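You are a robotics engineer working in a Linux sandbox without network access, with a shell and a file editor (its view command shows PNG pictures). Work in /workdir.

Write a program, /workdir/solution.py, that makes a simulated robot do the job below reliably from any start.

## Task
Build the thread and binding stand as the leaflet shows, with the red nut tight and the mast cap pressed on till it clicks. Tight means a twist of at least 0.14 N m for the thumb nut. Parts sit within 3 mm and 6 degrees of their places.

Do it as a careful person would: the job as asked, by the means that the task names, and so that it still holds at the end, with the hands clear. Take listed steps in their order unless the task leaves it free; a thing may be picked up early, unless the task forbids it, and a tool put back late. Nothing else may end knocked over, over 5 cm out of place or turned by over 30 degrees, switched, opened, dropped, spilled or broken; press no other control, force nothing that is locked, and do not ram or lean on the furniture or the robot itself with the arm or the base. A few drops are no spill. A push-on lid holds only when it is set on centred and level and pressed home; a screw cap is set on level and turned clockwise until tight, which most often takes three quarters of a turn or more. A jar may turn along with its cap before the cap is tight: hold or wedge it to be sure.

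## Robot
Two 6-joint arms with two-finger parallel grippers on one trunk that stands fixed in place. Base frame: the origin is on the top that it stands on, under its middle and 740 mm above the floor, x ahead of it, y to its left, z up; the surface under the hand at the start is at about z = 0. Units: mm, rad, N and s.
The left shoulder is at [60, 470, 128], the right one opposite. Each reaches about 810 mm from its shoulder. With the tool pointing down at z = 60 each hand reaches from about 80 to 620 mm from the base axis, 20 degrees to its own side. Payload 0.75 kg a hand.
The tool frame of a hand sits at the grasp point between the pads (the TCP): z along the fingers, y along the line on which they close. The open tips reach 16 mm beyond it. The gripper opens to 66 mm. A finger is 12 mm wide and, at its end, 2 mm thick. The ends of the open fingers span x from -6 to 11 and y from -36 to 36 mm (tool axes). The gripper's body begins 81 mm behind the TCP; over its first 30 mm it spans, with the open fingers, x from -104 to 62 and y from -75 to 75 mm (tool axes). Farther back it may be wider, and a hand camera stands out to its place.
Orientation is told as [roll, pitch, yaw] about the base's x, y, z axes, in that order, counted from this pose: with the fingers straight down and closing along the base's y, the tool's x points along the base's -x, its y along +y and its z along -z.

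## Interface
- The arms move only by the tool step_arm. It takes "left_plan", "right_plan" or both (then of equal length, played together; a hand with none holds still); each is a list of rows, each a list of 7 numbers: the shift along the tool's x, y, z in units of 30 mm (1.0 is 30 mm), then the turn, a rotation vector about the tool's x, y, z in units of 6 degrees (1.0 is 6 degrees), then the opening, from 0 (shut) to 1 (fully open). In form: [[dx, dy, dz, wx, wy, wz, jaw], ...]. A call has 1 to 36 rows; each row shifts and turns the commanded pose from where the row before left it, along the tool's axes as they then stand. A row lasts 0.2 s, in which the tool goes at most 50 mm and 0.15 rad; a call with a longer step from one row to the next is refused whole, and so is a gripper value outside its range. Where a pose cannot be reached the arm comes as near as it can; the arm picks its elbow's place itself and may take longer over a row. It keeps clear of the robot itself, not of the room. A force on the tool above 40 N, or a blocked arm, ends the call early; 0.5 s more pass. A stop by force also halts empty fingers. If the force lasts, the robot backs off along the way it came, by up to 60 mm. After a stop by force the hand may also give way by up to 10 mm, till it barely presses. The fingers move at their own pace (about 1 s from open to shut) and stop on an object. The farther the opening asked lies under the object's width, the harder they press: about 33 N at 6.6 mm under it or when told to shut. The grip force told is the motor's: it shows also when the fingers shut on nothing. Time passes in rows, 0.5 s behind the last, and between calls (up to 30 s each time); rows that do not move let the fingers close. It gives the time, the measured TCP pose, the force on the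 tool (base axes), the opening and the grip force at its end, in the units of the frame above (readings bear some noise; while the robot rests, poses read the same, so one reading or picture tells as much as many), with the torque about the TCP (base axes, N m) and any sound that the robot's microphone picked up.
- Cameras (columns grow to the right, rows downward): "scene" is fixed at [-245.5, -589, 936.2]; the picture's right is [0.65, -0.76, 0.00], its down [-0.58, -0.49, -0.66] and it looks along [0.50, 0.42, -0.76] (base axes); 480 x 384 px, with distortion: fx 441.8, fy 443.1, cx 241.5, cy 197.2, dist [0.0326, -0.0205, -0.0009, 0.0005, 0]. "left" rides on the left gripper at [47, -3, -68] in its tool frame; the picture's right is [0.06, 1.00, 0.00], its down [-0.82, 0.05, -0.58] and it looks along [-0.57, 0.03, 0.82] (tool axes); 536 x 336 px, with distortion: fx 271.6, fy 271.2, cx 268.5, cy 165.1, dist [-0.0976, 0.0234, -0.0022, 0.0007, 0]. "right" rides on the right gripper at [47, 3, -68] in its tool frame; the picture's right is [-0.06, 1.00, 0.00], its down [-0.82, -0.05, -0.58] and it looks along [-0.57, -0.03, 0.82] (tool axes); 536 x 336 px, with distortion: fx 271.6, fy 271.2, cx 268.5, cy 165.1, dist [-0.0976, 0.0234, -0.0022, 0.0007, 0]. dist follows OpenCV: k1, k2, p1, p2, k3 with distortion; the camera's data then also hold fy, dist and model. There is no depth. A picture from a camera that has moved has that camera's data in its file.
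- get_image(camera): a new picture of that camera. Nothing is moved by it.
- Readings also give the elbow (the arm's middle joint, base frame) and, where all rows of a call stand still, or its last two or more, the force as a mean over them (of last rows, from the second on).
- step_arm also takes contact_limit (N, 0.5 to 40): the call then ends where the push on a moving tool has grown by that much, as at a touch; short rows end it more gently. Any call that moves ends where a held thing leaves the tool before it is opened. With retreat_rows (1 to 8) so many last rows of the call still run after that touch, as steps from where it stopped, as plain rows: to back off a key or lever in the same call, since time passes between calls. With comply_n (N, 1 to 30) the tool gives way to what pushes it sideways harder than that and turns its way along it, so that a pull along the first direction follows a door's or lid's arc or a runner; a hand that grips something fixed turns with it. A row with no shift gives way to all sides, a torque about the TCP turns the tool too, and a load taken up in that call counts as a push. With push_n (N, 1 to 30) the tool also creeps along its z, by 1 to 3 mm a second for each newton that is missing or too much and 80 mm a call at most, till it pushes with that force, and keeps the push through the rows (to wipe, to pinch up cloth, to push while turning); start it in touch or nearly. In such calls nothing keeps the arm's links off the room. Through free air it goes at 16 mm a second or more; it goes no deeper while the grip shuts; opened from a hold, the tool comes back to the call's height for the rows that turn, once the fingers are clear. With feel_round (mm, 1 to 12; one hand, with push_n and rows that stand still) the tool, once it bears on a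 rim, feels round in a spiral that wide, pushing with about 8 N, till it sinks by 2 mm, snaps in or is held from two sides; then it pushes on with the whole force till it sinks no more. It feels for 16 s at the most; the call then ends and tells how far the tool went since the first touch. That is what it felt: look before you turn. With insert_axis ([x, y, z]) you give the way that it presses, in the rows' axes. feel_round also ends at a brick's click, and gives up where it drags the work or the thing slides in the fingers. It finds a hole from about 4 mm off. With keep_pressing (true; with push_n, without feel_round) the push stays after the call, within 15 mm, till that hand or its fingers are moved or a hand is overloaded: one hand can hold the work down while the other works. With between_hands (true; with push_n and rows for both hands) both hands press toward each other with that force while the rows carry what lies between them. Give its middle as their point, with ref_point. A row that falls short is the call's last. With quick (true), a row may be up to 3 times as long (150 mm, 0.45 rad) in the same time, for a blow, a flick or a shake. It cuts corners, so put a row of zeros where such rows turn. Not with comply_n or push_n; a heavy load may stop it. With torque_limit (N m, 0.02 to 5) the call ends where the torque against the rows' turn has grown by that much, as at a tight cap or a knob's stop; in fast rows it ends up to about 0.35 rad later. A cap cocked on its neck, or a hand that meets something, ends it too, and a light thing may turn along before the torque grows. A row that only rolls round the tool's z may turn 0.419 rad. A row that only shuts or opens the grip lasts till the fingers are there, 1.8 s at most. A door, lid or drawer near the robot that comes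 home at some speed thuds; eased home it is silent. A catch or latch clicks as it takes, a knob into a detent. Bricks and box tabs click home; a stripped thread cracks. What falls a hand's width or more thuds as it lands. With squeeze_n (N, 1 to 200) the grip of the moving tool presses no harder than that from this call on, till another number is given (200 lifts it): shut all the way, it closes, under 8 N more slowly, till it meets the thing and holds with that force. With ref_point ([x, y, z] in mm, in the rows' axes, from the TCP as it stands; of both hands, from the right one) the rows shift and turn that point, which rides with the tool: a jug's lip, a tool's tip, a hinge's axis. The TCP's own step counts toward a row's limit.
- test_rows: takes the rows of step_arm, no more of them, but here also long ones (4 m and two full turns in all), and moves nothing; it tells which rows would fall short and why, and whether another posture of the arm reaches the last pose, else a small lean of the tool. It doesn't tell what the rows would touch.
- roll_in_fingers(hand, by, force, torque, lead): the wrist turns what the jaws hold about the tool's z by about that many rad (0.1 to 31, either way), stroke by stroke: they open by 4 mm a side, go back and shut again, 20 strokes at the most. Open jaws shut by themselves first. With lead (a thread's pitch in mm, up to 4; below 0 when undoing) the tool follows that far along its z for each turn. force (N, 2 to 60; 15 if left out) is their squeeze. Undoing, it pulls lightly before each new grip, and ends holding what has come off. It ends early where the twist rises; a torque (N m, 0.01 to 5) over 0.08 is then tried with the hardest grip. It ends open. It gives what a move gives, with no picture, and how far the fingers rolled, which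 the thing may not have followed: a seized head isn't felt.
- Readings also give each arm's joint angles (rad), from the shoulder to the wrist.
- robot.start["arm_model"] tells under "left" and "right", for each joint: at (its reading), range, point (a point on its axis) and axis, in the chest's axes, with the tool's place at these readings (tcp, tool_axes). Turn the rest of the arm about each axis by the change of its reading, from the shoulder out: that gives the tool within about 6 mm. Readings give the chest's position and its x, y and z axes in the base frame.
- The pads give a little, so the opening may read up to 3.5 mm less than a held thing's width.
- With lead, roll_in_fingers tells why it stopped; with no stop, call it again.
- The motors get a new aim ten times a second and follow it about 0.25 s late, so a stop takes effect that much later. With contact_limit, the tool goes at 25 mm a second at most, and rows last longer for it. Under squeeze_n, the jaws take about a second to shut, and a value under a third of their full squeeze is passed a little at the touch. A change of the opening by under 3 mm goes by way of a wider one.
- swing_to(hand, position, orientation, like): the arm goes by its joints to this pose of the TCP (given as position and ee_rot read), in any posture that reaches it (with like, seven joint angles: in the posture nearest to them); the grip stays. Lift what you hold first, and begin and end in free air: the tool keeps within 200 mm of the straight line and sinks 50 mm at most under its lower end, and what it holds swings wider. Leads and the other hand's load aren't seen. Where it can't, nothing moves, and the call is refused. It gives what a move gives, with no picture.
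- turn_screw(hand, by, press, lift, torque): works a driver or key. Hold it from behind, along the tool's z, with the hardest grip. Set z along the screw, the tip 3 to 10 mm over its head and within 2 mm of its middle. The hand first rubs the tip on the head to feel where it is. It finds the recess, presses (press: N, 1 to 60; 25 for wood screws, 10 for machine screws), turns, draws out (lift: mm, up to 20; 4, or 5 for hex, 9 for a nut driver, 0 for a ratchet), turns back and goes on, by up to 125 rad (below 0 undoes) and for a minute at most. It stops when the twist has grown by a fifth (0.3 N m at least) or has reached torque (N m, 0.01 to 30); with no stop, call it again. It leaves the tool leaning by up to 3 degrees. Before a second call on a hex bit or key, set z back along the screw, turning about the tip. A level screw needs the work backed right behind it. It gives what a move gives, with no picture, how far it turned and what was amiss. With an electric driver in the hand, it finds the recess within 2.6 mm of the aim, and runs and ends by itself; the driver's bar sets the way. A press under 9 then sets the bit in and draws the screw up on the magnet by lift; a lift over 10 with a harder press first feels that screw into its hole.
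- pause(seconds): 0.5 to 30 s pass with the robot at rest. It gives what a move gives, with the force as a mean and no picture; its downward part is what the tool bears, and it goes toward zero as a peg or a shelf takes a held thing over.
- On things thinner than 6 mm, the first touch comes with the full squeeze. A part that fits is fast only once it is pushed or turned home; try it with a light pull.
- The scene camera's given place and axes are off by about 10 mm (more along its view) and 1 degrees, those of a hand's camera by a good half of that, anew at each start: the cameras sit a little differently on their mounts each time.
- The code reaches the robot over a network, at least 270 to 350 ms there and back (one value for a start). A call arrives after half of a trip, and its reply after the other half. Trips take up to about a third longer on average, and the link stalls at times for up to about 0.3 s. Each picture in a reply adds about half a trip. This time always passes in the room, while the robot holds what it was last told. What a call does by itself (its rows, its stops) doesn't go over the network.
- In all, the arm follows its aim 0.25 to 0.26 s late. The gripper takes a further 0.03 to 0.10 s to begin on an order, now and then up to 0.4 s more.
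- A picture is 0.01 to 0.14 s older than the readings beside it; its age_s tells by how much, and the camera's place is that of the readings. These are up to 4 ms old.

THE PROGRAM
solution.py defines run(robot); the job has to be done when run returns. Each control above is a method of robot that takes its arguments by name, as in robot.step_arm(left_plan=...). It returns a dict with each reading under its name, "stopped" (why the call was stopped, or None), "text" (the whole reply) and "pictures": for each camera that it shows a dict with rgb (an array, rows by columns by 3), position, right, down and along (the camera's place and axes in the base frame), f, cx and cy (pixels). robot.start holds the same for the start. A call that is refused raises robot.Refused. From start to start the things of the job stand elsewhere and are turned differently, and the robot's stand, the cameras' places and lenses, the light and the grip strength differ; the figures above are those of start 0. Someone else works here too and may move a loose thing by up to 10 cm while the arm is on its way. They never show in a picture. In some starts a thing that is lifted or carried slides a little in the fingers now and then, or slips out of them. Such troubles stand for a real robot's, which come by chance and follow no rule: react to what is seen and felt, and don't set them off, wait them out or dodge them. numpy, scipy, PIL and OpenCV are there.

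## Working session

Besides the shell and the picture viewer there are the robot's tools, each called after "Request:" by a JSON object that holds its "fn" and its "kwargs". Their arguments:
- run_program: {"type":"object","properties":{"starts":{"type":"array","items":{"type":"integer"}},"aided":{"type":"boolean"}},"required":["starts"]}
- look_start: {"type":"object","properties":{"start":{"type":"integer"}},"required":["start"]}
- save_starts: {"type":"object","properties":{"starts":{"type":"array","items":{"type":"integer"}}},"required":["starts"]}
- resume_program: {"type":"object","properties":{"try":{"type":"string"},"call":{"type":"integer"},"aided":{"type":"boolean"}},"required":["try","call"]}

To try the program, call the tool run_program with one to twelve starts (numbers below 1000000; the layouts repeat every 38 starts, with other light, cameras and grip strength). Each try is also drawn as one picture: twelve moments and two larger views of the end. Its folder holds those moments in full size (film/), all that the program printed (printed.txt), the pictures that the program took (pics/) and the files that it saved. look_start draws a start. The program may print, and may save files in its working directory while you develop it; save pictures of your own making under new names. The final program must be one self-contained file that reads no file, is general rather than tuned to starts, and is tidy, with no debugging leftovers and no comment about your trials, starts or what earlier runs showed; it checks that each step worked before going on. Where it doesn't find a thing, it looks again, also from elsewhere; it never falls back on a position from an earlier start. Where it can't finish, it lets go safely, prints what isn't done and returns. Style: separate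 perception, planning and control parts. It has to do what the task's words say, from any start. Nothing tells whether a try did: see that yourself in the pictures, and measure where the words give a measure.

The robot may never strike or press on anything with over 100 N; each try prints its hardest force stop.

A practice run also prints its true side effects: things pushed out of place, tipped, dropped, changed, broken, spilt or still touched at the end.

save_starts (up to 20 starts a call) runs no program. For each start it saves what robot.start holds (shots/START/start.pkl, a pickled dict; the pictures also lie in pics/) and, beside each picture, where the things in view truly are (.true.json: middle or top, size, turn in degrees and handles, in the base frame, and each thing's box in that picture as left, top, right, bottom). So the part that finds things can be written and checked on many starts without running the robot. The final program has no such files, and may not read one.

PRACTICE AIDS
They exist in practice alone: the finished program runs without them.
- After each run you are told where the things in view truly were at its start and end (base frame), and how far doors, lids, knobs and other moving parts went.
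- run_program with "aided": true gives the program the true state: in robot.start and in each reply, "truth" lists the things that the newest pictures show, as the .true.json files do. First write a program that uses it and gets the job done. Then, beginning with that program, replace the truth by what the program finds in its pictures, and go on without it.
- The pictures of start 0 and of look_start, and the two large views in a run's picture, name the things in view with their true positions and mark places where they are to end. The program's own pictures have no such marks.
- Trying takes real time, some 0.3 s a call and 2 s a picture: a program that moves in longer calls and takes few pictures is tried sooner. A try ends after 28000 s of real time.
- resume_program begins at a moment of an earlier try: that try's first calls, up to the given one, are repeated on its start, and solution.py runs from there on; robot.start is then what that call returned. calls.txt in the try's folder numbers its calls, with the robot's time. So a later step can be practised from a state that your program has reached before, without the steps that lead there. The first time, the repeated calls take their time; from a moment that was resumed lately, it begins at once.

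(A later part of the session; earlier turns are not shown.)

View /workdir/runs/027_start56/film.png

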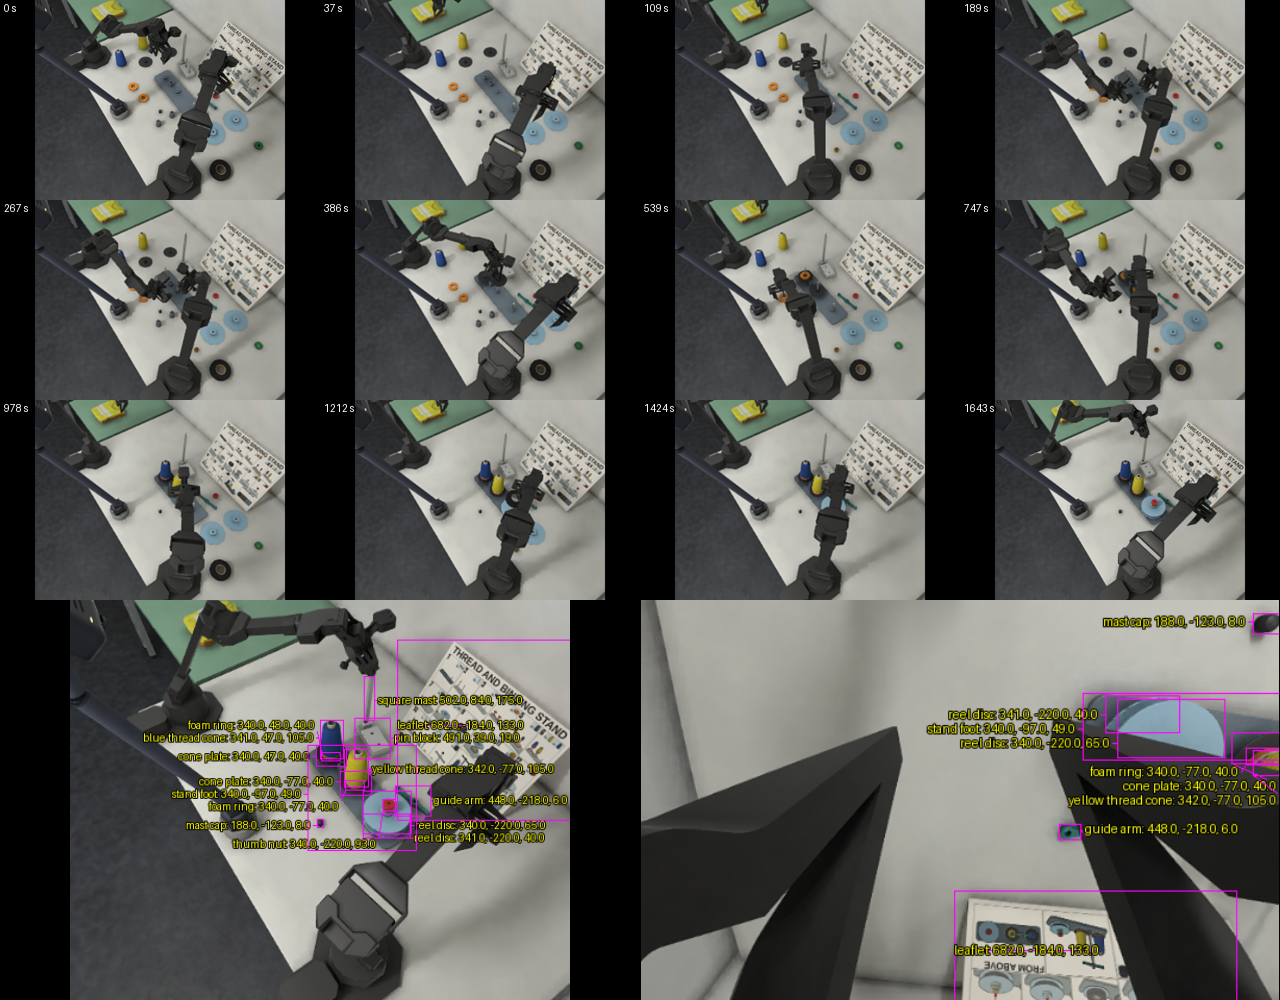

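```bash
cd /workdir && cat src/50_space.py src/55_grips.py src/70_control.py
```

```text
# ======================================================================================
# Planning 1: free room and routes
# ======================================================================================

ROUTE_MARGIN, ARMS_APART = 20.0, 20.0


def backed(tool, distance):
    """The pose drawn back along the fingers."""
    return shifted(tool, -distance * tool[..., :3, 2])


def load_balls(shape, local):
    """Small balls over the surface of a held thing, in tool axes."""
    points = np.vstack([hull + share * (hull[::-1] - hull) * (0, 0, 1) for hull in shape.hulls
                        for share in np.linspace(0, 0.5, 1 + int(np.ptp(hull[:, 2]) / 30))])
    points = points[np.unique(np.floor(points / 12), axis=0, return_index=True)[1]]
    return np.c_[to_world(local, points), np.ones(len(points))]


class Space:
    """The room that one arm has. `load` is a held (shape, pose in the tool frame); `ignored` things may
    be touched; without `company` the other arm is taken to make way."""

    def __init__(self, world, side, opening, load=None, ignored=(), company=True):
        self.shoulder, self.walls, self.bumps = world.arms[side].shoulder, world.walls, world.bumps[side]
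        self.tool_balls = np.vstack([HAND_BALLS, finger_balls(opening)] + ([load_balls(*load)] if load else []))
        self.solids = [(thing.shape, thing.pose) for thing in world.solid_things()
                       if thing not in ignored and thing.parent is not world.arms[side]]
        self.solids += [(shape, frame) for shape, frame in world.fixtures]
        self.own_foot = world.fixtures[list(SHOULDERS).index(side)][1]
        self.other = world.arms[OTHER[side]].balls() if company else None

    def clearance(self, joints, floor=0.0, horizon=45.0):
        """The least gap in each posture, up to the horizon; the table counts as lying at z = floor."""
        centres, radii = arm_balls(link_frames(self.shoulder, joints), self.tool_balls)
        gaps = np.minimum.reduce([centres[..., 2] - floor, self.walls[0] - centres[..., 0], centres[..., 1] - self.walls[1]]) - radii
        radii = np.broadcast_to(radii, gaps.shape)
        for shape, frame in self.solids:
            local = to_local(frame, centres)
            near = (np.abs(local - shape.centre) - (shape.high - shape.centre)).max(axis=-1) < radii + horizon
            if frame is self.own_foot:
                near[:, :len(ARM_BALLS)] = False
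            if near.any():
                gaps[near] = np.minimum(gaps[near], shape.distance(local[near]) - radii[near])
        if self.other:
            apart = cdist(centres.reshape(-1, 3), self.other.centres) - self.other.radii
            gaps = np.minimum(gaps, apart.min(axis=1).reshape(gaps.shape) - radii - ARMS_APART)
        bumps = [self.sweep(bump, joints.reshape(-1, 6)) / 2 - 10 for bump in self.bumps]
        return np.min([np.minimum(gaps.min(axis=1), horizon), *bumps], axis=0)

    def postures(self, tools):
        """Joint angles for tool poses, and whether each is within the joints' ranges."""
        joints = solve_joints(self.shoulder, tools)
        return np.nan_to_num(joints), joint_room(joints) > 0

    @staticmethod
    def sweep(start, end):
        """How far the hand's corners travel between two postures, roughly."""
        return norm((end - start) * (450, 450, 400, 200, 220, 100))

    def is_clear(self, start, end, terminals):
        """Whether a joint move keeps the margin, which tapers off toward the route's tight terminals."""
        joints = np.linspace(start, end, 2 + int(self.sweep(start, end) / 14))
        wanted = np.min([np.minimum(ROUTE_MARGIN, gap - 2 + 0.15 * np.maximum(self.sweep(posture, joints) - 50, 0))
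                         for posture, gap in terminals], axis=0)
        return all((self.clearance(joints[part]) >= wanted[part]).all() for part in (slice(2, None, 4), slice(None)))

    def route(self, start, goal):
        """Postures to pass on a short free way, or None: a roadmap that is checked as it is searched."""
        nodes, known = np.array([start, goal]), {}
        terminals = list(zip(nodes, self.clearance(nodes)))
        exits = [shifted(backed(tool, back), rise * UP) for tool in forward(self.shoulder, nodes)
                 for back, rise in ((0, 30), (0, 70), (35, 0), (75, 0), (30, 40))]
        joints, valid = self.postures(np.array(exits))
        tucked = [(end[0], lift, bend, 0, 1.7, end[5]) for end in nodes for lift, bend in ((-0.15, 1.45), (0.15, 0.95))]
        nodes, random = np.vstack([nodes, joints[valid], tucked]), np.random.default_rng(0)
        for count in (0, 80, 300):
            shares = np.clip(random.uniform(-0.3, 1.3, (count, 1)), 0, 1)
            tools = forward(self.shoulder, start + shares * (goal - start))
            inward = (self.shoulder - tools[:, :3, 3]) * (1, 1, 0)
            scale = random.uniform(0.15, 1, (count, 1))
            shifts = random.uniform(0, 240, (count, 1)) * UP + random.uniform(0, 0.5, (count, 1)) * inward
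            joints, valid = self.postures(shifted(tools, scale * (shifts + random.normal(0, (110, 110, 40), (count, 3)))))
            joints = joints[valid]
            nodes = np.vstack([nodes, joints[self.clearance(joints) > ROUTE_MARGIN + 4]]) if valid.any() else nodes
            lengths = self.sweep(nodes[:, None], nodes) + 30
            for edge, clear in known.items():
                lengths[edge] = lengths[edge[::-1]] = lengths[edge] * clear
            for _ in range(100 + count):
                before = dijkstra(lengths, indices=1, return_predecessors=True)[1]
                if before[0] < 0:
                    break
                chain = [0]
                while chain[-1] != 1:
                    chain.append(before[chain[-1]])
                for edge in zip(chain, chain[1:]):
                    if edge not in known:
                        known[edge] = self.is_clear(*nodes[list(edge)], terminals)
                    if not known[edge]:
                        lengths[edge] = lengths[edge[::-1]] = 0
                        break
                else:
                    return nodes[chain[1:]]
        return None


# ======================================================================================
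# Planning 2: the leaflet's steps, and how and with which hand to take each part
# ======================================================================================

# A part goes on the upright axis at y along the base. Heights are those of its underside: it can
# catch at the gates and ends at its seat. The slack is how far off the axis it still slips in.
Step = namedtuple("Step", "kind y gates seat slack")
PIN_YS, PIN_TOP = (OUTER_PIN_Y, INNER_PIN_Y), BASE_TOP + PIN_LENGTH
MAST_TOP = BASE_TOP + MAST_LENGTH
STEPS = (*(Step("pin", y, (PIN_SOCKET_TOP,), BASE_TOP, 1.0) for y in PIN_YS),
         *(Step("plate", y, (PIN_TOP,), PIN_SOCKET_TOP, 1.0) for y in PIN_YS),
         *(Step("foam", y, (PIN_TOP, 47.8), 35.8, 1.2) for y in PIN_YS),
         *(Step("holder", y, (PIN_TOP,), 47.8, 1.0) for y in PIN_YS),
         Step("blue cone", OUTER_PIN_Y, (PIN_TOP, 89), 44.8, 1.2), Step("yellow cone", INNER_PIN_Y, (PIN_TOP, 89), 44.8, 1.2),
         Step("felt", STUD_Y, (STUD_TOP, SHAFT_TOP), BOSS_TOP, 1.2), Step("disc", STUD_Y, (STUD_TOP, SHAFT_TOP), 31.4, 1.2),
         Step("roll", STUD_Y, (STUD_TOP, 46.3), 35.3, 1.6), Step("disc", STUD_Y, (STUD_TOP, SHAFT_TOP), 56.9, 1.2),
         Step("collar", STUD_Y, (STUD_TOP, SHAFT_TOP), 72, 1.2), Step("nut", STUD_Y, (STUD_TOP,), 92.3, 1.0),
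         Step("mast", MAST_Y, (MAST_SOCKET_TOP,), BASE_TOP, 1.0),
         Step("guide", MAST_Y, (MAST_TOP,), BASE_TOP + MAST_SHOULDER, 1.0), Step("cap", MAST_Y, (MAST_TOP,), 253, 1.0))

# width between the fingers, heights of the fingertips on the part, usable leans (degrees)
Grip = namedtuple("Grip", "width heights leans")
LEANS = (0, 10, 20, 30, 40, -15, -30)
GRIPS = {
    "pin": Grip(8, (40, 50, 60), (0, 15, 30, 40, 50, -15, -25)),
    "plate": Grip(21.8, (5.5,), LEANS), "foam": Grip(57.8, (2,), LEANS), "holder": Grip(28, (16,), LEANS),
    "blue cone": Grip(52, (85,), (*LEANS, 50)), "yellow cone": Grip(52, (85,), (*LEANS, 50)),
    "felt": Grip(40, (2,), LEANS), "disc": Grip(35.8, (6.5,), LEANS), "roll": Grip(28.5, (12.5,), (0, 10, 20, -15)),
    "collar": Grip(24, (4,), LEANS), "nut": Grip(31.6, (5,), LEANS),
    "mast": Grip(12, (170, 190, 210), (0, 10, 20, 30, 40, 50, -15)),
    "guide": Grip(19.6, (3,), (*LEANS, 50)), "cap": Grip(17.6, (4,), (*LEANS, 50))}
SYMMETRY = {"mast": 4, "guide": 2}          # all other parts are round
LYING, LYING_LEANS = math.radians(55), (45, -45, 60, -60, 75, -75)
HOVER, OVERHEAD = 55.0, 22.0
ROLL_WALL, ROLL_CANT = 33.75, math.radians(8)
Carry = namedtuple("Carry", "merit side thing grip")


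def spins(kind):
    """The turns about its own axis that leave a part looking the same."""
    count = SYMMETRY.get(kind, 24)
    return pose(rotation=about(2, np.arange(count) * 2 * np.pi / count))


def jaw_opening(kind):
    return min(GRIPS[kind].width + 16, FULL_OPENING)


def leaving_opening(kind):
    return min(GRIPS[kind].width + (5 if kind == "roll" else 10), FULL_OPENING)


def grip_poses(kind, lying):
    """(cost, pose of the tool in the part's frame) for the ways to hold a part, apart from their spins.
    The roll is pinched by its wall, with the hand canted away from the stud that will pass through it.
    A part that lies on its side is taken aslant, with the fingertips past its axis."""
    balls = HAND_BALLS + (0, 0, 0, 5)
    if lying:
        balls = np.vstack([balls, finger_balls(GRIPS[kind].width + 12)])
    for rank, height in enumerate(GRIPS[kind].heights):
        for lean in np.radians(LYING_LEANS if lying else GRIPS[kind].leans):
            for side in (-1, 1) if kind == "roll" else (0,):
                rotation = about(0, -side * ROLL_CANT) @ tool_rotation(np.pi / 2 * (kind == "guide"), lean)
                tips = np.array([0, side * ROLL_WALL, height + 5 * abs(math.sin(lean))]) + 3 * lying * rotation[:, 2]
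                grip = pose(tips - rotation @ (PAD * (kind != "nut" or lying, 1, 1)), rotation)
                if (SHAPES[kind].distance(to_world(grip, balls[:, :3])) > balls[:, 3]).all():
                    yield 1.5 * abs(lean) + (lean < 0) + 0.3 * rank, grip


def station_merit(space, tools, rise, reserve=1.0):
    """How well each tool pose can be reached along the fingers and from above; -inf if it cannot.
    Plans keep a reserve of room, which may be used up when they are carried out."""
    stages = np.stack([tools, backed(tools, HOVER / 2), backed(tools, HOVER),
                       shifted(tools, rise / 2 * UP), shifted(tools, rise * UP)])
    joints = solve_joints(space.shoulder, stages)
    room, merit = joint_room(joints).min(axis=0), np.full(len(tools), -np.inf)
    over_table = tools[:, 2, :3] @ space.tool_balls[:, :3].T + tools[:, 2, 3:] - 1.3 * space.tool_balls[:, 3]
    valid = (room > 0.01 + 0.04 * reserve) & (over_table.min(axis=1) > 2 * reserve - 1.5)
    if valid.any():
        gaps = space.clearance(joints[:, valid].reshape(-1, 6), floor=-30).reshape(len(stages), -1).min(axis=0)
        twist = np.abs(joints[0, valid, 5]) + 2 * np.abs(joints[0, valid, 3])
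        merit[valid] = np.where(gaps > 2.5 * reserve, -8 / np.maximum(gaps, 1) - 0.15 / room[valid] - 0.15 * twist, -np.inf)
    return merit


def lift_of(thing):
    """How far a part must rise to come free."""
    return {"rack": 50.0, "seat": 0.0}.get(thing.place, 25.0)


def working_room(world, side, thing, slim=False):
    """The room round a hand that works on a thing, with the fingers opened for taking or (slim) for leaving."""
    opening = leaving_opening(thing.kind) - 5 if slim else jaw_opening(thing.kind)
    return Space(world, side, opening, ignored=[thing], company=False)


def taking_merit(space, thing, tools, reserve=1.0):
    """How well a part can be taken from each tool pose; the fingertips may graze what it lies on."""
    return station_merit(space, shifted(tools, 4.5 * UP), lift_of(thing), reserve)


def best_setting(space, kind, grip, target, drop, reserve=1.0):
    """(merit, tool pose) for setting a part that is held by this grip on the target from `drop` above it."""
    tools = target @ spins(kind) @ grip
    merit = station_merit(space, shifted(tools, 3 * UP), drop, reserve)
    return merit.max(), tools[merit.argmax()]


def plan_carry(world, thing, start, target, drop):
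    """The best way for one hand to take a part at the start pose and set it on the target, or None.
    The nut goes onto its stud in an upright hand, which can then turn it."""
    options, upright = [], thing.kind == "nut" and target[2, 3] > BASE_TOP
    for side in SHOULDERS:
        taking_room, leaving_room = working_room(world, side, thing), working_room(world, side, thing, slim=True)
        for cost, grip in grip_poses(thing.kind, tilt_of(start) > LYING):
            setting = best_setting(leaving_room, thing.kind, grip, target, drop)[0]
            if np.isfinite(setting) and not (upright and grip[2, 2] > -0.999):
                grips = spins(thing.kind) @ grip
                taking = taking_merit(taking_room, thing, start @ grips)
                options.append(Carry(taking.max() + setting - cost, side, thing, grips[taking.argmax()]))
    return max((option for option in options if np.isfinite(option.merit)), key=lambda option: option.merit, default=None)


def free_spots(world, thing):
    """Poses on the table with room for a part and the fingers round it, the roomy ones near the middle first."""
    spots = np.stack(np.meshgrid(np.arange(110, 560, 20.0), np.arange(-400, 401, 20.0), [5.0]), axis=-1).reshape(-1, 3)
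    solids = [(other.shape, other.pose) for other in world.solid_things() if other is not thing] + world.fixtures
    room = np.min([shape.distance(to_local(frame, spots)) for shape, frame in solids], axis=0) - thing.shape.high[:2].max()
    room[np.min([norm(spots - frame[:3, 3]) - shape.high[0] for shape, frame in world.fixtures], axis=0) < 125] = 0
    merit = np.minimum(room, 45) - 0.1 * np.abs(spots[:, 1]) - 0.03 * spots[:, 0]
    chosen = []
    for spot in spots[room > 12][np.argsort(-merit[room > 12])] * (1, 1, 0):
        if all(norm(spot - other) > 55 for other in chosen):
            chosen.append(spot)
    return [pose(spot, about(2, yaw)) for spot in chosen[:14] for yaw in (np.arange(4) * np.pi / 4 if thing.kind == "guide" else [0])]


def plan_relay(world, thing, target, drop):
    """(carry, pose on the table) that brings a part to where it can be taken for the target, or None."""
    options = []
    for spot in free_spots(world, thing):
        onward = plan_carry(world, thing, spot, target, drop)
        first = onward and plan_carry(world, thing, thing.pose, spot, OVERHEAD)
        if first:
            options.append((first.merit + onward.merit, first, spot))
        if len(options) == 4:
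            break
    return max(options, key=lambda option: option[0])[1:] if options else None


class HoleBelief:
    """Where a fit truly lies, relative to where the pictures put it; every miss rules some of it out."""

    PITCH, SCATTER = 0.25, 0.6

    def __init__(self, slack):
        self.slack = slack
        self.grid = np.stack(np.meshgrid(*[np.arange(-20, 21) * self.PITCH] * 2), axis=-1)
        self.chance = np.exp(-0.5 * (norm(self.grid) / 0.6) ** 2) + 0.03 * np.exp(-0.5 * (norm(self.grid) / 1.6) ** 2)

    def missed_at(self, offset):
        self.chance *= 1 - 0.85 / (1 + np.exp((norm(self.grid - offset) - 0.9 * self.slack) / 0.15))

    def best(self):
        caught = cv2.GaussianBlur(self.chance, (0, 0), math.hypot(self.SCATTER, self.slack / 2) / self.PITCH)
        return self.grid.reshape(-1, 2)[caught.argmax()]


# ======================================================================================
# Control 1: moving a hand along true poses, against the joints' sag and friction
# ======================================================================================

class Setback(Exception):
    """A step did not work as planned."""


class NoWay(Setback):
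    """A pose cannot be reached; nothing has moved."""


class Dropped(Setback):
    """The fingers hold nothing."""


class Lost(Exception):
    """A thing is nowhere on the table; trying again will not help."""


SAG = np.array([0, 3.0, 2.6, 20, 10, 0]) * 1e-3              # rad per N m of weight
DRAG = np.array([2.7, 1.0, 7.0, 3.0, 3.5, 3.5]) * 1e-3      # rad that a moving joint trails
DRAG_PER_LOAD = np.array([0, 2.0, 0, 0, 0, 0]) * 1e-3
FELL_SHORT = 12.0
ROW_SHIFT, ROW_TURN, MOST_ROWS = 30.0, math.radians(6), 36


def row_between(start, end, jaw):
    step = inverse(start) @ end
    return [*(step[:3, 3] / ROW_SHIFT).tolist(), *(turn_vector(step[:3, :3]) / ROW_TURN).tolist(), jaw]


class Hand:
    """One arm. `command` is the pose that the robot was last told, `held` the thing in the fingers."""

    def __init__(self, robot, world, side):
        self.robot, self.world, self.side, self.model = robot, world, side, world.arms[side]
        self.command = tool_reading(robot.start, side)
        self.jaw, self.held, self.reply, self.sounds = 1.0, None, robot.start, ""
        self.sense, self.bias, self.posture = np.zeros(6), np.zeros(6), self.model.joints

    @property
    def pose(self):
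        return self.model.pose

    @property
    def goal(self):
        """The true pose that the last move aimed at."""
        return forward(self.model.shoulder, self.posture)

    @property
    def upthrust(self):
        """The upward force that the motors report; on the way down, friction accounts for some of it."""
        return self.reply[self.side + "_ft_force"][2]

    @property
    def torque(self):
        """The torque that the motors report against turning clockwise, seen from above."""
        return self.reply[self.side + "_ft_torque"][2]

    def take_in(self, reply):
        self.reply, self.sounds = reply, self.sounds + str(reply.get("heard") or "")
        for side, model in self.world.arms.items():
            if side + "_position" in reply:
                model.read(tool_reading(reply, side))
                model.opening, model.angles = reply[side + "_opening"], reply[side + "_joint angles"]
        return reply

    def aim_for(self, joints, push=0.0):
        """The command that brings the joints, moving as `sense` says, to a true posture."""
        load = self.model.torques(joints, push)
        trail = SAG * load - self.sense * (DRAG + DRAG_PER_LOAD * np.abs(load)) + self.bias
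        return forward(SHOULDERS[self.side], joints - self.model.errors(load) - trail)

    def rows_to(self, aim):
        shift, angle = gap_between(self.command, aim)
        stages = [self.command, *blend(self.command, aim, 1 + int(max(shift / 48, angle / 0.145)))]
        self.command = aim
        return [row_between(start, end, self.jaw) for start, end in zip(stages, stages[1:])]

    def rows_along(self, postures, onward=False):
        rows, last, self.posture = [], self.posture if onward else self.model.joints, postures[-1]
        for joints in postures:
            self.sense, last = np.clip(self.sense + (joints - last) / 0.002, -1, 1), joints
            rows += self.rows_to(self.aim_for(joints))
        return rows

    def still(self, count):
        return [[0.0] * 6 + [self.jaw]] * count

    def play(self, rows, **options):
        """Plays rows; False if the robot ended them early."""
        for first in range(0, len(rows), MOST_ROWS):
            try:
                self.take_in(self.robot.step_arm(**{self.side + "_plan": rows[first:first + MOST_ROWS]}, **options))
            except self.robot.Refused as refusal:
                self.resync()
                raise Setback(f"a move of the {self.side} hand was refused: {refusal}") from refusal
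            if self.reply["stopped"]:
                return False
        return True

    def resync(self):
        """Gives the robot an absolute command again after it has changed the command by itself."""
        self.sense[:], self.posture = 0, self.model.joints
        for rise in (0, 15, 40, 80):
            self.command = shifted(self.aim_for(self.model.joints), rise * UP)
            angles = Rotation.from_matrix(self.command[:3, :3] @ TOOL_DOWN).as_euler("xyz")
            with suppress(self.robot.Refused):
                return self.take_in(self.robot.swing_to(hand=self.side, position=self.command[:3, 3].tolist(),
                                                        orientation=angles.tolist(), like=list(self.model.angles)))
        self.command = tool_reading(self.reply, self.side)

    def between(self, waypoints, stride=34.0):
        """Postures a row apart along joint moves through the waypoints."""
        postures = [self.model.joints]
        for end in waypoints:
            tools = forward(self.model.shoulder, np.linspace(postures[-1], end, 9))
            shift, angle = 8 * np.max([gap_between(*pair) for pair in zip(tools, tools[1:])], axis=0)
            count = 2 + int(max(shift / stride, angle / 0.12))
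            share = np.linspace(0, 1, count + 1)[1:, None]
            postures += list(postures[-1] + (share - np.sin(2 * np.pi * share) / 4 / count) * (end - postures[-1]))
            postures.append(end)
        return postures[1:-1]

    def follow(self, postures, free=True, onward=False):
        """Moves through true postures. A move through free air teaches how far the joints trail."""
        start = self.model.joints
        played = self.play(self.rows_along(postures, onward))
        if not played or (free and norm(self.pose[:3, 3] - self.goal[:3, 3]) > FELL_SHORT):
            reason = self.reply["stopped"] or "held back"
            self.resync()
            if self.held and "left the tool" in reason:
                self.lose()
            if free:
                self.back_out(np.array([start, *postures]))
            raise Setback(f"the {self.side} hand was {reason}")
        if free:
            miss = np.clip(self.model.joints - postures[-1], -0.02, 0.02)
            self.bias += np.where(np.abs(postures[-1] - start) > 0.004, 0.5, 0.2) * miss

    def back_out(self, postures):
        """Marks where a move was held up as a place to avoid, and goes back a little the way it came."""
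        reached = Space.sweep(self.model.joints, postures).argmin()
        self.world.bumps[self.side].append(postures[min(reached + 1, len(postures) - 1)])
        self.play(self.rows_along(postures[reached::-1][:6]))
        self.resync()

    def lose(self):
        thing, self.held = self.held, None
        self.world.forget(thing)
        raise Dropped(f"the {thing.kind} is not in the fingers")

    def check_hold(self):
        if self.model.opening < 0.6 * GRIPS[self.held.kind].width - 1.5:
            self.lose()

    def space(self, **options):
        load = (self.held.shape, self.held.local) if self.held else None
        return Space(self.world, self.side, self.model.opening, load, **options)

    def travel(self, tool):
        """Goes round all obstacles to a pose."""
        space = self.space()
        goal, valid = space.postures(tool)
        waypoints = space.route(self.model.joints, goal) if valid else None
        if waypoints is None:
            raise NoWay(f"the {self.side} hand finds no free way")
        self.follow(self.between(waypoints))

    def slide(self, tool, stride=12.0, free=True, onward=False):
        """Goes straight to a pose, from where the hand is or (onward) from the last move's goal."""
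        start = self.goal if onward else self.pose
        shift, angle = gap_between(start, tool)
        joints = solve_joints(self.model.shoulder, blend(start, tool, 2 + int(max(shift / stride, angle / 0.08))))
        if not np.isfinite(joints).all():
            raise NoWay(f"the {self.side} hand cannot reach there")
        self.follow(joints, free, onward)

    def may_reach(self, tools, opening):
        """Asks the robot, without moving, whether it would let the hand take these poses in turn."""
        postures = solve_joints(self.model.shoulder, np.array(tools))
        if not np.isfinite(postures).all():
            return False
        aims = [self.command, *map(self.aim_for, [*np.linspace(self.model.joints, postures[0], 5)[1:], *postures[1:]])]
        rows = [row_between(start, end, opening / FULL_OPENING) for start, end in zip(aims, aims[1:])]
        with suppress(self.robot.Refused):
            return "fall short" not in self.robot.test_rows(**{self.side + "_plan": rows})["text"]
        return True

    def press(self, force):
        """Bears straight down where the hand stands, by commanding as much more as the joints give."""
        self.posture = self.model.joints
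        if not self.play(self.rows_to(self.aim_for(self.posture, force)) + self.still(1)):
            self.resync()

    def twist(self, wrist, pace=0.4, **options):
        """Turns the last joint alone to an angle, by `pace` rad a row; False if the robot ended that early."""
        angle = wrist - self.posture[5]
        count = 1 + int(abs(angle) / pace)
        played = self.play([[0, 0, 0, 0, 0, angle / count / ROW_TURN, self.jaw]] * count, **options)
        self.command = self.command @ pose(rotation=about(2, angle))
        self.posture = np.r_[self.posture[:5], wrist if played else self.model.joints[5]]
        return played

    def set_jaws(self, opening, **options):
        self.jaw = float(np.clip(opening / FULL_OPENING, 0, 1))
        self.play(self.still(1), **options)

    def picture(self):
        data = self.robot.get_image(camera=self.side)["pictures"][self.side]
        return Picture(self.side, data, self.model.opening, self.world.arms[OTHER[self.side]].balls())

    def look(self, *subjects):
        """Takes a picture and updates the world; returns the things measured in it."""
        return self.world.absorb(self.picture(), subjects)

    def go_to_one_of(self, tools):
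        """Travels to the first of these poses to which there is a way; False if there is none."""
        for tool in tools[:3]:
            with suppress(NoWay):
                self.travel(tool)
                return True
        return False


def move_together(hands, waypoints):
    """Plays joint moves of both hands at once."""
    plans = [hand.rows_along(hand.between([goal])) for hand, goal in zip(hands, waypoints)]
    length = max(len(rows) for rows in plans)
    plans = [rows + hand.still(length - len(rows)) for hand, rows in zip(hands, plans)]
    for first in range(0, length, MOST_ROWS):
        reply = hands[0].take_in(hands[0].robot.step_arm(
            **{hand.side + "_plan": rows[first:first + MOST_ROWS] for hand, rows in zip(hands, plans)}))
        if reply["stopped"]:
            for hand in hands:
                hand.resync()
            break
```

```bash
cd /workdir && cat src/85_skills.py
```

```text
# ======================================================================================
# Control 3: taking, carrying and letting go
# ======================================================================================

def holding_pose(hand, frame):
    """The tool pose that gives the held part this pose, with the least spin."""
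    thing = hand.held
    spin = yaw_of(inverse(frame) @ thing.pose)
    if thing.kind in SYMMETRY:
        spin -= wrap(spin, 2 * np.pi / SYMMETRY[thing.kind])
    return frame @ pose(rotation=about(2, spin)) @ inverse(thing.local)


def sinking_drag(hand):
    """The upthrust that the joints' friction feigns, read after a free descent."""
    return np.clip(hand.upthrust, 2, 9)


def sink(hand, depths, upthrust):
    """Goes on down to each depth in turn; False as soon as the hand meets that much upthrust."""
    start = hand.goal
    for depth in depths:
        hand.slide(shifted(start, -depth * UP), 6, free=False, onward=True)
        if hand.upthrust > upthrust:
            return False
    return True


def body_allows(hand, thing, grip):
    """Whether the robot, which keeps well off its own body, lets the hand take a part by this grip."""
    if min(norm(thing.position - frame[:3, 3]) for _, frame in hand.world.fixtures) > 260:
        return True
    rest(hand)
    tool = thing.pose @ grip
    nudged = [shifted(tool, (x, y, -3)) for x in (-4, 4) for y in (-4, 4)]
    if hand.may_reach([shifted(backed(tool, HOVER), 70 * UP), backed(tool, HOVER), *nudged], jaw_opening(thing.kind)):
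        return True
    hand.world.bumps[hand.side].append(solve_joints(hand.model.shoulder, tool))
    return False


def settle(hand, tool, leeway):
    """Slides onto a pose, and again from a little way back if the joints stuck and left the hand off it."""
    for attempt in range(4):
        if (np.abs(to_local(tool, hand.pose[:3, 3])) < np.add(leeway, 0.3 * max(attempt - 1, 0))).all():
            break
        if attempt:
            hand.slide(backed(tool, 16), 8)
        hand.slide(tool, 5)


def take(hand, thing, grip):
    """Grips a part where the camera confirms it, and lifts it free."""
    world, lift = hand.world, lift_of(thing)
    hand.jaw = jaw_opening(thing.kind) / FULL_OPENING
    hand.travel(backed(thing.pose @ grip, HOVER))
    seen = hand.look(thing, thing.parent)
    if thing in seen or thing.parent in seen:
        if not np.isfinite(taking_merit(working_room(world, hand.side, thing), thing, (thing.pose @ grip)[None], 0)[0]):
            raise Setback(f"there is no room to take the {thing.kind} that way")
        hand.slide(backed(thing.pose @ grip, 20))
        hand.look(thing)
    if thing not in world.things or (thing not in seen and thing.parent not in seen):
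        world.forget(thing.parent if thing.place == "rack" else thing)
        raise Setback(f"the {thing.kind} is not where it was")
    settle(hand, thing.pose @ grip, (1.5, 2.0, 5.0) if thing.kind in POLES and thing.parent else (2.0, 3.0, 1.8))
    hand.set_jaws(0)
    world.grasp(thing, hand.model, grip)
    hand.held = thing
    hand.check_hold()
    if lift:
        hand.slide(shifted(hand.pose, lift * UP), 8, free=False)
        hand.check_hold()
    hand.look()


def bring_over(hand, target, drop):
    """Carries the held part to `drop` above a target pose; returns the tool pose at the target."""
    thing = hand.held
    merit, tool = best_setting(working_room(hand.world, hand.side, thing, slim=True), thing.kind, inverse(thing.local), target, drop, 0)
    if not np.isfinite(merit):
        raise NoWay(f"the {thing.kind} cannot be set down there as it is held")
    hand.travel(shifted(tool, drop * UP))
    hand.check_hold()
    hand.look()
    return tool


def let_go(hand, kind):
    """Opens the fingers and draws the hand back."""
    hand.held = None
    hand.set_jaws(leaving_opening(kind))
    hand.slide(backed(hand.pose, HOVER), 10, free=False)


def set_on_table(hand, spot):
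    thing = hand.held
    bring_over(hand, spot, OVERHEAD)
    hand.slide(holding_pose(hand, shifted(spot, 4 * UP)), 5)
    sink(hand, np.arange(3, 14, 1.6), sinking_drag(hand) + 3)
    thing.hang(None, pose(thing.position * (1, 1, 0), about(2, yaw_of(thing.pose))), resting(thing.kind, 2))
    thing.place = "table"
    let_go(hand, thing.kind)
    hand.look(thing)


# ======================================================================================
# Control 4: fitting a part onto the stand
# ======================================================================================

class Seat:
    """The upright axis that a step's part goes onto: that of a socket, the stud, or the pole that stands there."""

    def __init__(self, world, step):
        self.step, self.base = step, world.all("base", "stand")[0]
        self.stack = [thing for thing in world.things if thing.parent is self.base
                      and thing.place == "stand" and abs(thing.local[1, 3] - step.y) < 10]
        self.pole = next((thing for thing in self.stack if thing.kind in POLES), None)
        self.axis = self.pole or next(thing for thing in self.stack if thing.kind in dict(FITTINGS))

    def at(self, height):
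        return self.axis.pose @ pose((0, 0, height - BASE_TOP))

    def offset(self, thing):
        """Where a part's underside is: off the axis (x, y) and its height."""
        return to_local(self.at(0), thing.position)

    def carries(self, thing):
        """Whether a part is past the first gate."""
        offset = self.offset(thing)
        return norm(offset[:2]) < 15 and offset[2] < self.step.gates[0] - 2

    @property
    def drop(self):
        return self.step.gates[0] - self.step.seat + OVERHEAD


class Fitting:
    """One hand threads its part onto a seat while the other hand's camera watches from the side."""

    PLAY, SIDES = 0.3, 1            # how far off the axis the part may come to lie; views that its check needs

    def __init__(self, hand, watcher, seat):
        self.hand, self.watcher, self.seat, self.step = hand, watcher, seat, seat.step
        self.world, self.thing = hand.world, hand.held
        self.sights, self.stations, self.drag = [], [], 5.0
        self.home, self.expected, self.fast = self.step.seat, self.step.seat, True

    @property
    def height(self):
        return self.seat.offset(self.thing)[2]

    def watch_from_new_side(self):
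        """Moves the watcher to where it sees the seat from a direction not used lately."""
        heights = np.linspace(max(self.step.seat + 5, self.step.gates[0] - 60), self.step.gates[0] + 20, 6)
        points = to_world(self.seat.at(0), heights[:, None] * UP)
        subjects = [self.thing, self.seat.base, *self.seat.stack]
        self.watcher.jaw = 1.0
        if self.watcher.go_to_one_of(vantages(self.world, self.watcher.side, points, subjects,
                                              avoid=self.sights[-2:], keep_off=self.stations, **SIDE_VIEW)):
            sight = (points[0] - self.watcher.model.camera.position) * (1, 1, 0)
            self.sights.append(sight / norm(sight))
        return self.observe()

    def observe(self):
        self.world.disturb(self.seat.base, self.seat.pole)
        return self.watcher.look(self.seat.axis)

    def measure_afresh(self):
        """Doubts what the pictures have told so far, and looks from two more sides."""
        self.seat.base.shake(self.seat.at(0), [1.5, 1.5, 0, 0, 0, 0.003])
        self.seat.axis.shake(self.seat.at(BASE_TOP), [0.2, 0.2, 0, 0, 0, 0] + bool(self.seat.pole) * np.array([0, 0, 0, 0.008, 0.008, 0]))
        self.thing.shake(self.hand.pose @ pose(PAD), [1, 1, 1, 0.01, 0.02, 0.01])
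        for _ in range(2):
            self.watch_from_new_side()

    def pose_at(self, height, offset=(0, 0)):
        return holding_pose(self.hand, self.seat.at(height) @ pose((*offset, 0)))

    def line_up(self):
        """Holds the part over the seat and measures both from two sides."""
        tool = self.hand.pose
        if not self.seat.carries(self.thing):
            tool = bring_over(self.hand, self.seat.at(self.step.seat), self.seat.drop)
            self.hand.slide(self.pose_at(self.step.gates[0] + 14), 6)
        self.stations = [tool, backed(tool, HOVER)]
        seen = set()
        for views in range(1, 5):
            seen.update(self.watch_from_new_side())
            note('lined', self.seat.offset(self.thing) - (0, 0, self.step.gates[0]), (inverse(self.seat.at(0)) @ self.thing.pose)[:2, 2] * 57, len(seen.intersection(self.seat.stack)))
            if views > 1 and seen.intersection(self.seat.stack):
                return
        if self.step is STEPS[0]:
            self.world.forget(self.seat.base)
        raise Setback("the stand is not where it was")

    def hover_at(self, height, offset, run_up, free):
        """Comes down to a height with a run-up, again if the joints stuck and left the part off its aim."""
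        for attempt in range(3 if free else 1):
            if attempt or self.height < height + run_up - 4:
                self.hand.slide(self.pose_at(height + run_up, offset), 7, free=False)
            self.hand.slide(self.pose_at(height, offset), 4, free)
            self.drag = sinking_drag(self.hand) if free else self.drag
            miss = self.seat.offset(self.thing) - (*offset, height)
            if norm(miss[:2]) < self.step.slack + 0.2 * attempt and abs(miss[2]) < 2:
                break

    def lower(self, end):
        """Lowers the part, in short steps wherever it may catch, till something bears it or it is past the end."""
        top, first = self.height, self.step.gates[0]
        if top > first - 3:
            if not sink(self.hand, top - first + np.arange(0.5, 6, 1.6), self.drag + 3):
                return
        top = height = self.height
        depths = []
        while height > end:
            height -= np.clip(min(abs(height - mark) for mark in (*self.step.gates[1:], self.step.seat) if mark < height + 9) - 1, 2.5, 14)
            depths.append(top - height)
        sink(self.hand, depths, self.drag + 4.5)

    def is_down(self):
        """Whether the part may be let go. The roll falls the last bit, since a finger is in its bore."""
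        return self.height < self.step.seat + (7.5 if self.step.kind == "roll" else 2.5)

    def thread(self):
        """Pecks lightly wherever the part catches, till it is down on its seat."""
        step = self.step
        beliefs = {gate: HoleBelief(step.slack) for gate in step.gates}
        catch = step.gates[0]
        for attempt in range(30):
            outside = catch == step.gates[0]
            self.hover_at(catch + 2.5, beliefs[catch].best() if catch in beliefs else (0, 0), 12 if outside else 6, outside)
            self.lower(step.seat + 6 if step.kind == "roll" else step.seat - 7)
            self.hand.check_hold()
            self.observe()
            note('down', step.kind, self.seat.offset(self.thing), (inverse(self.seat.at(0)) @ self.thing.pose)[:2, 2] * 57, self.hand.upthrust)
            if self.is_down():
                return
            catch = next((gate for gate in step.gates if abs(self.height - gate) < 3), min(self.height, step.gates[0]))
            if catch in beliefs:
                beliefs[catch].missed_at(self.seat.offset(self.thing)[:2])
            if attempt % 6 == 3:
                self.hand.slide(self.pose_at(catch + (14 if catch == step.gates[0] else 6)), 7, free=False)
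                self.measure_afresh()
                beliefs = {gate: HoleBelief(step.slack) for gate in step.gates}
        raise Setback(f"the {step.kind} does not slip on")

    def fasten(self):
        """Most parts hold by their weight."""

    def leave(self):
        """Lets go, and takes the part to lie on its seat."""
        kind, seat = self.step.kind, self.seat
        spin = yaw_of(inverse(seat.base.pose) @ self.thing.pose)
        spin = wrap(spin, 2 * np.pi / SYMMETRY[kind]) if kind in SYMMETRY else 0.0
        local = pose(to_local(seat.base.pose, seat.at(self.expected)[:3, 3]), about(2, spin))
        self.world.forget(self.thing)
        self.thing = self.world.add(kind, seat.base, local, [self.PLAY, self.PLAY, 0.2 if kind in POLES else 1.0, 0.012, 0.012, 0.03], "seat")
        let_go(self.hand, kind)

    def check(self):
        """Raises a setback unless the watcher sees the part in its place."""
        thing, self.stations = self.thing, []
        seen = int(bool(self.sights) and thing in self.observe())
        for _ in range(3):
            if not (seen and self.is_home()):
                thing.shake(thing.pose, [0.3, 0.3, 2.0, 0.02, 0.02, 0.03])
            if seen < self.SIDES or not self.is_home():
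                seen += thing in self.watch_from_new_side()
        note('placed', thing.kind, seen, self.fast, self.seat.offset(thing), thing.local[:2, 2] * 57)
        if not seen:
            self.world.forget(thing)
            raise Setback(f"the {thing.kind} is not on the stand")
        if not (self.fast and self.is_home()):
            raise Setback(f"the {thing.kind} is not home")
        thing.place = "stand"

    def is_home(self):
        miss = self.seat.offset(self.thing) - self.home * UP
        return norm(miss[:2]) < 2.0 and norm(miss) < 2.8 and tilt_of(self.thing.pose) < math.radians(5)

    def carry_out(self):
        self.hand.sounds = ""
        try:
            self.line_up()
            if not self.is_down():
                self.thread()
            self.fasten()
        except Dropped:
            if norm(self.seat.offset(self.thing)[:2]) > 15:
                raise
        self.leave()
        self.check()


class Centring(Fitting):
    """Sets a cone, which has play round its holder, down once more and right in the middle."""

    PLAY, SIDES = 1.5, 2

    def fasten(self):
        self.hover_at(self.step.seat + 2, (0, 0), 14, True)
        note('centred', self.seat.offset(self.thing), (inverse(self.seat.at(0)) @ self.thing.pose)[:2, 2] * 57)


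class Screwing(Fitting):
    """Turns the nut down its thread, stroke by stroke, till the wrist feels it tight."""

    LEAD, TRAVEL, TORQUE, SWING = 1.25, 7.2, 0.25, 2.6

    def __init__(self, hand, watcher, seat):
        super().__init__(hand, watcher, seat)
        self.home, self.fast = self.step.seat - self.TRAVEL, False

    def regrip(self):
        """Winds the open fingers back, and shuts them on the nut where it now is."""
        hand = self.hand
        hand.twist(-self.SWING)
        tool = self.seat.at(self.expected + 4 + PAD[2]) @ pose(rotation=TOOL_DOWN)
        settle(hand, tool @ pose(rotation=about(2, yaw_of(inverse(tool) @ hand.pose))), (1.5, 1.5, 2.5))
        hand.set_jaws(0)

    def stroke(self):
        """Turns forward, slowly where the nut may be about to bear; False if the torque stops it."""
        hand = self.hand
        brisk = min(hand.posture[5] + (self.expected - self.home - 1.3) * 2 * np.pi / self.LEAD, self.SWING)
        free = brisk < hand.posture[5] + 0.4 or hand.twist(brisk, torque_limit=self.TORQUE)
        return free and (brisk == self.SWING or hand.twist(self.SWING, 0.08, torque_limit=self.TORQUE))

    def proves_tight(self):
        """Leans on the nut in small steps till the wrist reads the full torque at rest, twice running."""
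        readings = [0.0]
        while len(readings) < 9 and min(readings[-2:]) < self.TORQUE:
            self.hand.twist(self.hand.posture[5] + (0.04 if readings[-1] < self.TORQUE else 0.005))
            readings.append(self.hand.torque)
        note('proof', readings)
        return min(readings[-2:]) >= self.TORQUE

    def fasten(self):
        hand = self.hand
        rest(self.watcher)
        self.sights, self.expected = [], self.height
        for _ in range(14):
            hand.check_hold()
            start = hand.model.joints[5]
            free = self.stroke()
            self.fast = not free and self.proves_tight()
            self.expected = max(self.home, self.expected - (hand.model.joints[5] - start) * self.LEAD / (2 * np.pi))
            note('stroke', start, hand.model.joints[5], self.expected, to_local(self.seat.at(0), hand.pose[:3, 3]), hand.model.opening)
            hand.set_jaws(leaving_opening("nut"))
            if not free:
                hand.resync()
            if self.fast:
                break
            self.regrip()


class Capping(Fitting):
    """Presses the cap straight down, harder and harder, till it clicks."""

    def __init__(self, hand, watcher, seat):
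        super().__init__(hand, watcher, seat)
        self.fast = False

    def fasten(self):
        for force in range(6, 40, 3):
            self.fast = any(sound in self.hand.sounds for sound in ("snap", "click"))
            note('press', force - 3, self.fast, self.hand.reply[self.hand.side + '_ft_force'], self.seat.offset(self.thing))
            if self.fast or self.hand.upthrust > 33:
                break
            self.hand.press(force)
        self.hand.press(0)
```

```bash
cd /workdir && cat src/90_job.py dev/fl.py; cat mk.sh; cat dev/e7*.py 2>/dev/null | head -60; ls dev runs/027_start56 | head -80
```

```text
# ======================================================================================
# The job
# ======================================================================================

SKILLS = {"blue cone": Centring, "yellow cone": Centring, "nut": Screwing, "cap": Capping}


class Job:
    ATTEMPTS = 8
    SEARCH_GRID = [np.array([x, y, 0.0]) for x in (110, 330, 550) for y in range(-600, 601, 240)]

    def __init__(self, robot):
        self.world = World(robot.start)
        self.hands = {side: Hand(robot, self.world, side) for side in SHOULDERS}

    def look_round(self, spot, sides):
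        """Pictures of a spot on the table from so many sides, which the hands take in turn where they can."""
        points = np.array([(x, y, 15) for x in (-50, 0, 50) for y in (-50, 0, 50)]) + spot * (1, 1, 0)
        hands, pictures = sorted(self.hands.values(), key=lambda hand: norm(SHOULDERS[hand.side] - spot)), []
        for _ in range(sides):
            sights = [(spot - picture.eye) * (1, 1, 0) / norm((spot - picture.eye)[:2]) for picture in pictures]
            for hand in hands:
                rest(self.hands[OTHER[hand.side]])
                hand.jaw = 0.0 if hand.held else 1.0
                if hand.go_to_one_of(vantages(self.world, hand.side, points, (), avoid=sights, **TOP_VIEW)):
                    pictures.append(hand.picture())
                    self.world.absorb(pictures[-1])
                    break
            hands.reverse()
        return pictures

    def search_near(self, kind, spot):
        """Looks round a spot, then round whatever there may be the missing thing, till it is found or ruled out."""
        for _ in range(3):
            pictures = self.look_round(spot, 3)
            if kind == "rack":
                self.world.find_rack(pictures)
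            elif kind in POLES:
                self.world.find_in_rack(kind, pictures)
            if not self.world.misses(kind) or kind in ("base", "rack") or len(pictures) < 2:
                return
            find = (PoleSearch if kind in POLES else ColourSearch)(self.world, pictures, kind, spot).best()
            note('stray', kind, spot, find and (find.sure, to_world(find.pose, SHAPES[kind].centre), find.pose[:3, 2]))
            if not find:
                return
            watched, spot = spot, to_world(find.pose, SHAPES[kind].centre)
            if find.sure and norm((spot - watched)[:2]) < 70:
                return self.world.add_fallen(kind, find.pose)

    def search(self, kind):
        """Looks for a missing thing where it was last seen or glimpsed, then all over the table."""
        world = self.world
        leads = [world.last_seen[kind]] if kind in world.last_seen else []
        leads += [thing.position for thing in world.all(kind) if thing.is_glimpse]
        centre = leads[0] if leads else np.array([300.0, 0, 0])
        for spot in leads + sorted(self.SEARCH_GRID, key=lambda spot: norm(spot - centre)):
            if world.misses(kind):
                self.search_near(kind, spot)
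        if world.misses(kind) and not world.loose(kind):
            raise Lost(f"no {kind} is found")

    def plan(self, seat):
        """A carry for the seat's part, and the spot on the table where it ends if one hand cannot do it."""
        world, kind, target = self.world, seat.step.kind, seat.at(seat.step.seat)
        things = world.all(kind, "seat") or world.loose(kind)
        for _ in range(25):
            carries = [plan_carry(world, thing, thing.pose, target, seat.drop) for thing in things]
            carry, spot = max(filter(None, carries), key=lambda option: option.merit, default=None), None
            if not carry and kind not in POLES:
                relays = (plan_relay(world, thing, target, seat.drop) for thing in things)
                carry, spot = next(filter(None, relays), (None, None))
            if not carry:
                break
            note('carry', carry.side, carry.merit, carry.thing.position, carry.grip[2, 3], tilt_of(carry.grip @ pose(rotation=TOOL_DOWN)) * 57, spot is not None and spot[:2, 3])
            rest(self.hands[OTHER[carry.side]])
            if body_allows(self.hands[carry.side], carry.thing, carry.grip):
                return carry, spot
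        raise Setback(f"the {kind} is out of reach")

    def fetch(self, seat):
        """Takes a part for the seat, by way of the table if need be; returns the hand that holds it."""
        for _ in range(3):
            self.search(seat.step.kind)
            carry, spot = self.plan(seat)
            hand = self.hands[carry.side]
            take(hand, carry.thing, carry.grip)
            if spot is None:
                return hand
            set_on_table(hand, spot)
        raise Setback(f"the {seat.step.kind} cannot be brought to the stand")

    def mount(self, step):
        self.search("base")
        if not self.world.all("base", "stand"):
            self.world.detail_base()
        if step.kind in POLES:
            self.search("rack")
        seat = Seat(self.world, step)
        hand = next((hand for hand in self.hands.values() if hand.held), None) or self.fetch(seat)
        watcher = self.hands[OTHER[hand.side]]
        rest(watcher)
        SKILLS.get(step.kind, Fitting)(hand, watcher, seat).carry_out()

    def put_aside(self, hand):
        rest(self.hands[OTHER[hand.side]])
        for spot in free_spots(self.world, hand.held):
            with suppress(NoWay):
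                return set_on_table(hand, spot)

    def draw_off(self, hand, step):
        """Lifts the held part clear of its seat."""
        seat = Seat(self.world, step)
        offset = seat.offset(hand.held)
        if norm(offset[:2]) < 15 and offset[2] < step.gates[0] + 10:
            hand.slide(holding_pose(hand, seat.at(step.gates[0] + OVERHEAD)), 6, free=False)

    def recover(self, step):
        """Frees the hands after a setback; a part is put down to be taken anew, only a pole stays in the hand."""
        for pin in self.world.all("pin", "table"):      # it may be easier to take by its other end
            self.world.forget(pin)
            self.world.add_fallen("pin", pin.pose @ turned_over("pin"))
        for hand in self.hands.values():
            if hand.held:
                hand.play(hand.still(4))
                hand.check_hold()
                if self.world.all("base", "stand"):
                    self.draw_off(hand, step)
                if hand.held.kind not in POLES:
                    self.put_aside(hand)

    def carry_out(self, step):
        """Mounts a step's part, trying again after setbacks; raises the last one if that does not help."""
        for _ in range(self.ATTEMPTS):
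            try:
                return self.mount(step)
            except Setback as setback:
                trouble = setback
                note('SETBACK', setback)
            with suppress(Setback):
                self.recover(step)
        raise trouble

    def clear_hands(self):
        for hand in self.hands.values():
            with suppress(Setback):
                if hand.held:
                    self.put_aside(hand)
            with suppress(Setback):
                rest(hand)


def run(robot):
    job, to_do = Job(robot), list(STEPS)
    try:
        survey(job.world, list(job.hands.values()))
        while to_do:
            job.carry_out(to_do[0])
            del to_do[0]
        print("The stand is built, with the nut tight and the cap clicked on.")
    except Exception as trouble:        # whatever stopped the job, the hands must let go and clear it
        print(f"Stopped because {trouble}. Not mounted: {', '.join(step.kind for step in to_do)}.")
    job.clear_hands()
import os
exec(open('/workdir/dev/lib.py').read()); exec(open('/workdir/dev/wrap.py').read()); note=lambda *a:None
def cases(kinds=None,runs='023_*'):
    for d in sorted(glob.glob('/workdir/runs/'+runs)):
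        for l in open(d+'/trace.txt'):
            w=l.split()
            if len(w)>2 and w[1]=='CHECKPOINT' and w[2][0]=='f' and (kinds is None or STEPS[int(w[2][1:])%100].kind in kinds): yield d.split('/')[-1],w[2]
def sheet(ims,cols,path='/workdir/v/a.png'):
    ims=list(ims)+[ims[0]*0]*(-len(ims)%cols); cv2.imwrite(path,np.vstack([np.hstack(ims[i:i+cols]) for i in range(0,len(ims),cols)]))
#!/bin/bash
# mk.sh experiment until [run checkpoint]: builds solution.py for development
cd /workdir; cat src/[0-9]*.py dev/wrap.py exp/tools.py exp/$1.py > solution.py
echo "UNTIL=$2" >> solution.py
if [ -n "$3" ]; then echo "RESUME=('$3','$4')" >> solution.py; grep "CHECKPOINT $4 " runs/$3/trace.txt; else echo "RESUME=None" >> solution.py; fi
python -m py_compile solution.py
dev:
ba4.pkl
c.py
cal.pkl
ed.py
edit.py
f1.py
f2.py
f3.py
fl.py
geo.py
j.py
kin.py
lib.py
m.py
mask_left.npy
mask_right.npy
p1.py
p2.py
p3.py
p4.py
par.sh
sl.py
sv.py
t1.py
wrap.py
z.py

runs/027_start56:
calls.pkl
calls.txt
ck_0.pkl
ck_1.pkl
ck_10.pkl
ck_11.pkl
ck_12.pkl
ck_13.pkl
ck_14.pkl
ck_15.pkl
ck_16.pkl
ck_2.pkl
ck_3.pkl
ck_4.pkl
ck_5.pkl
ck_6.pkl
ck_7.pkl
ck_8.pkl
ck_9.pkl
film
film.png
moves.pkl
o_046.jpg
o_048.jpg
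o_052.jpg
o_054.jpg
o_057.jpg
o_060.jpg
o_069.jpg
o_072.jpg
o_076.jpg
o_078.jpg
o_084.jpg
o_086.jpg
o_089.jpg
o_091.jpg
o_098.jpg
o_107.jpg
o_113.jpg
o_120.jpg
o_123.jpg
o_125.jpg
o_136.jpg
o_139.jpg
o_143.jpg
o_145.jpg
o_149.jpg
o_151.jpg
o_154.jpg
o_156.jpg
o_171.jpg
```

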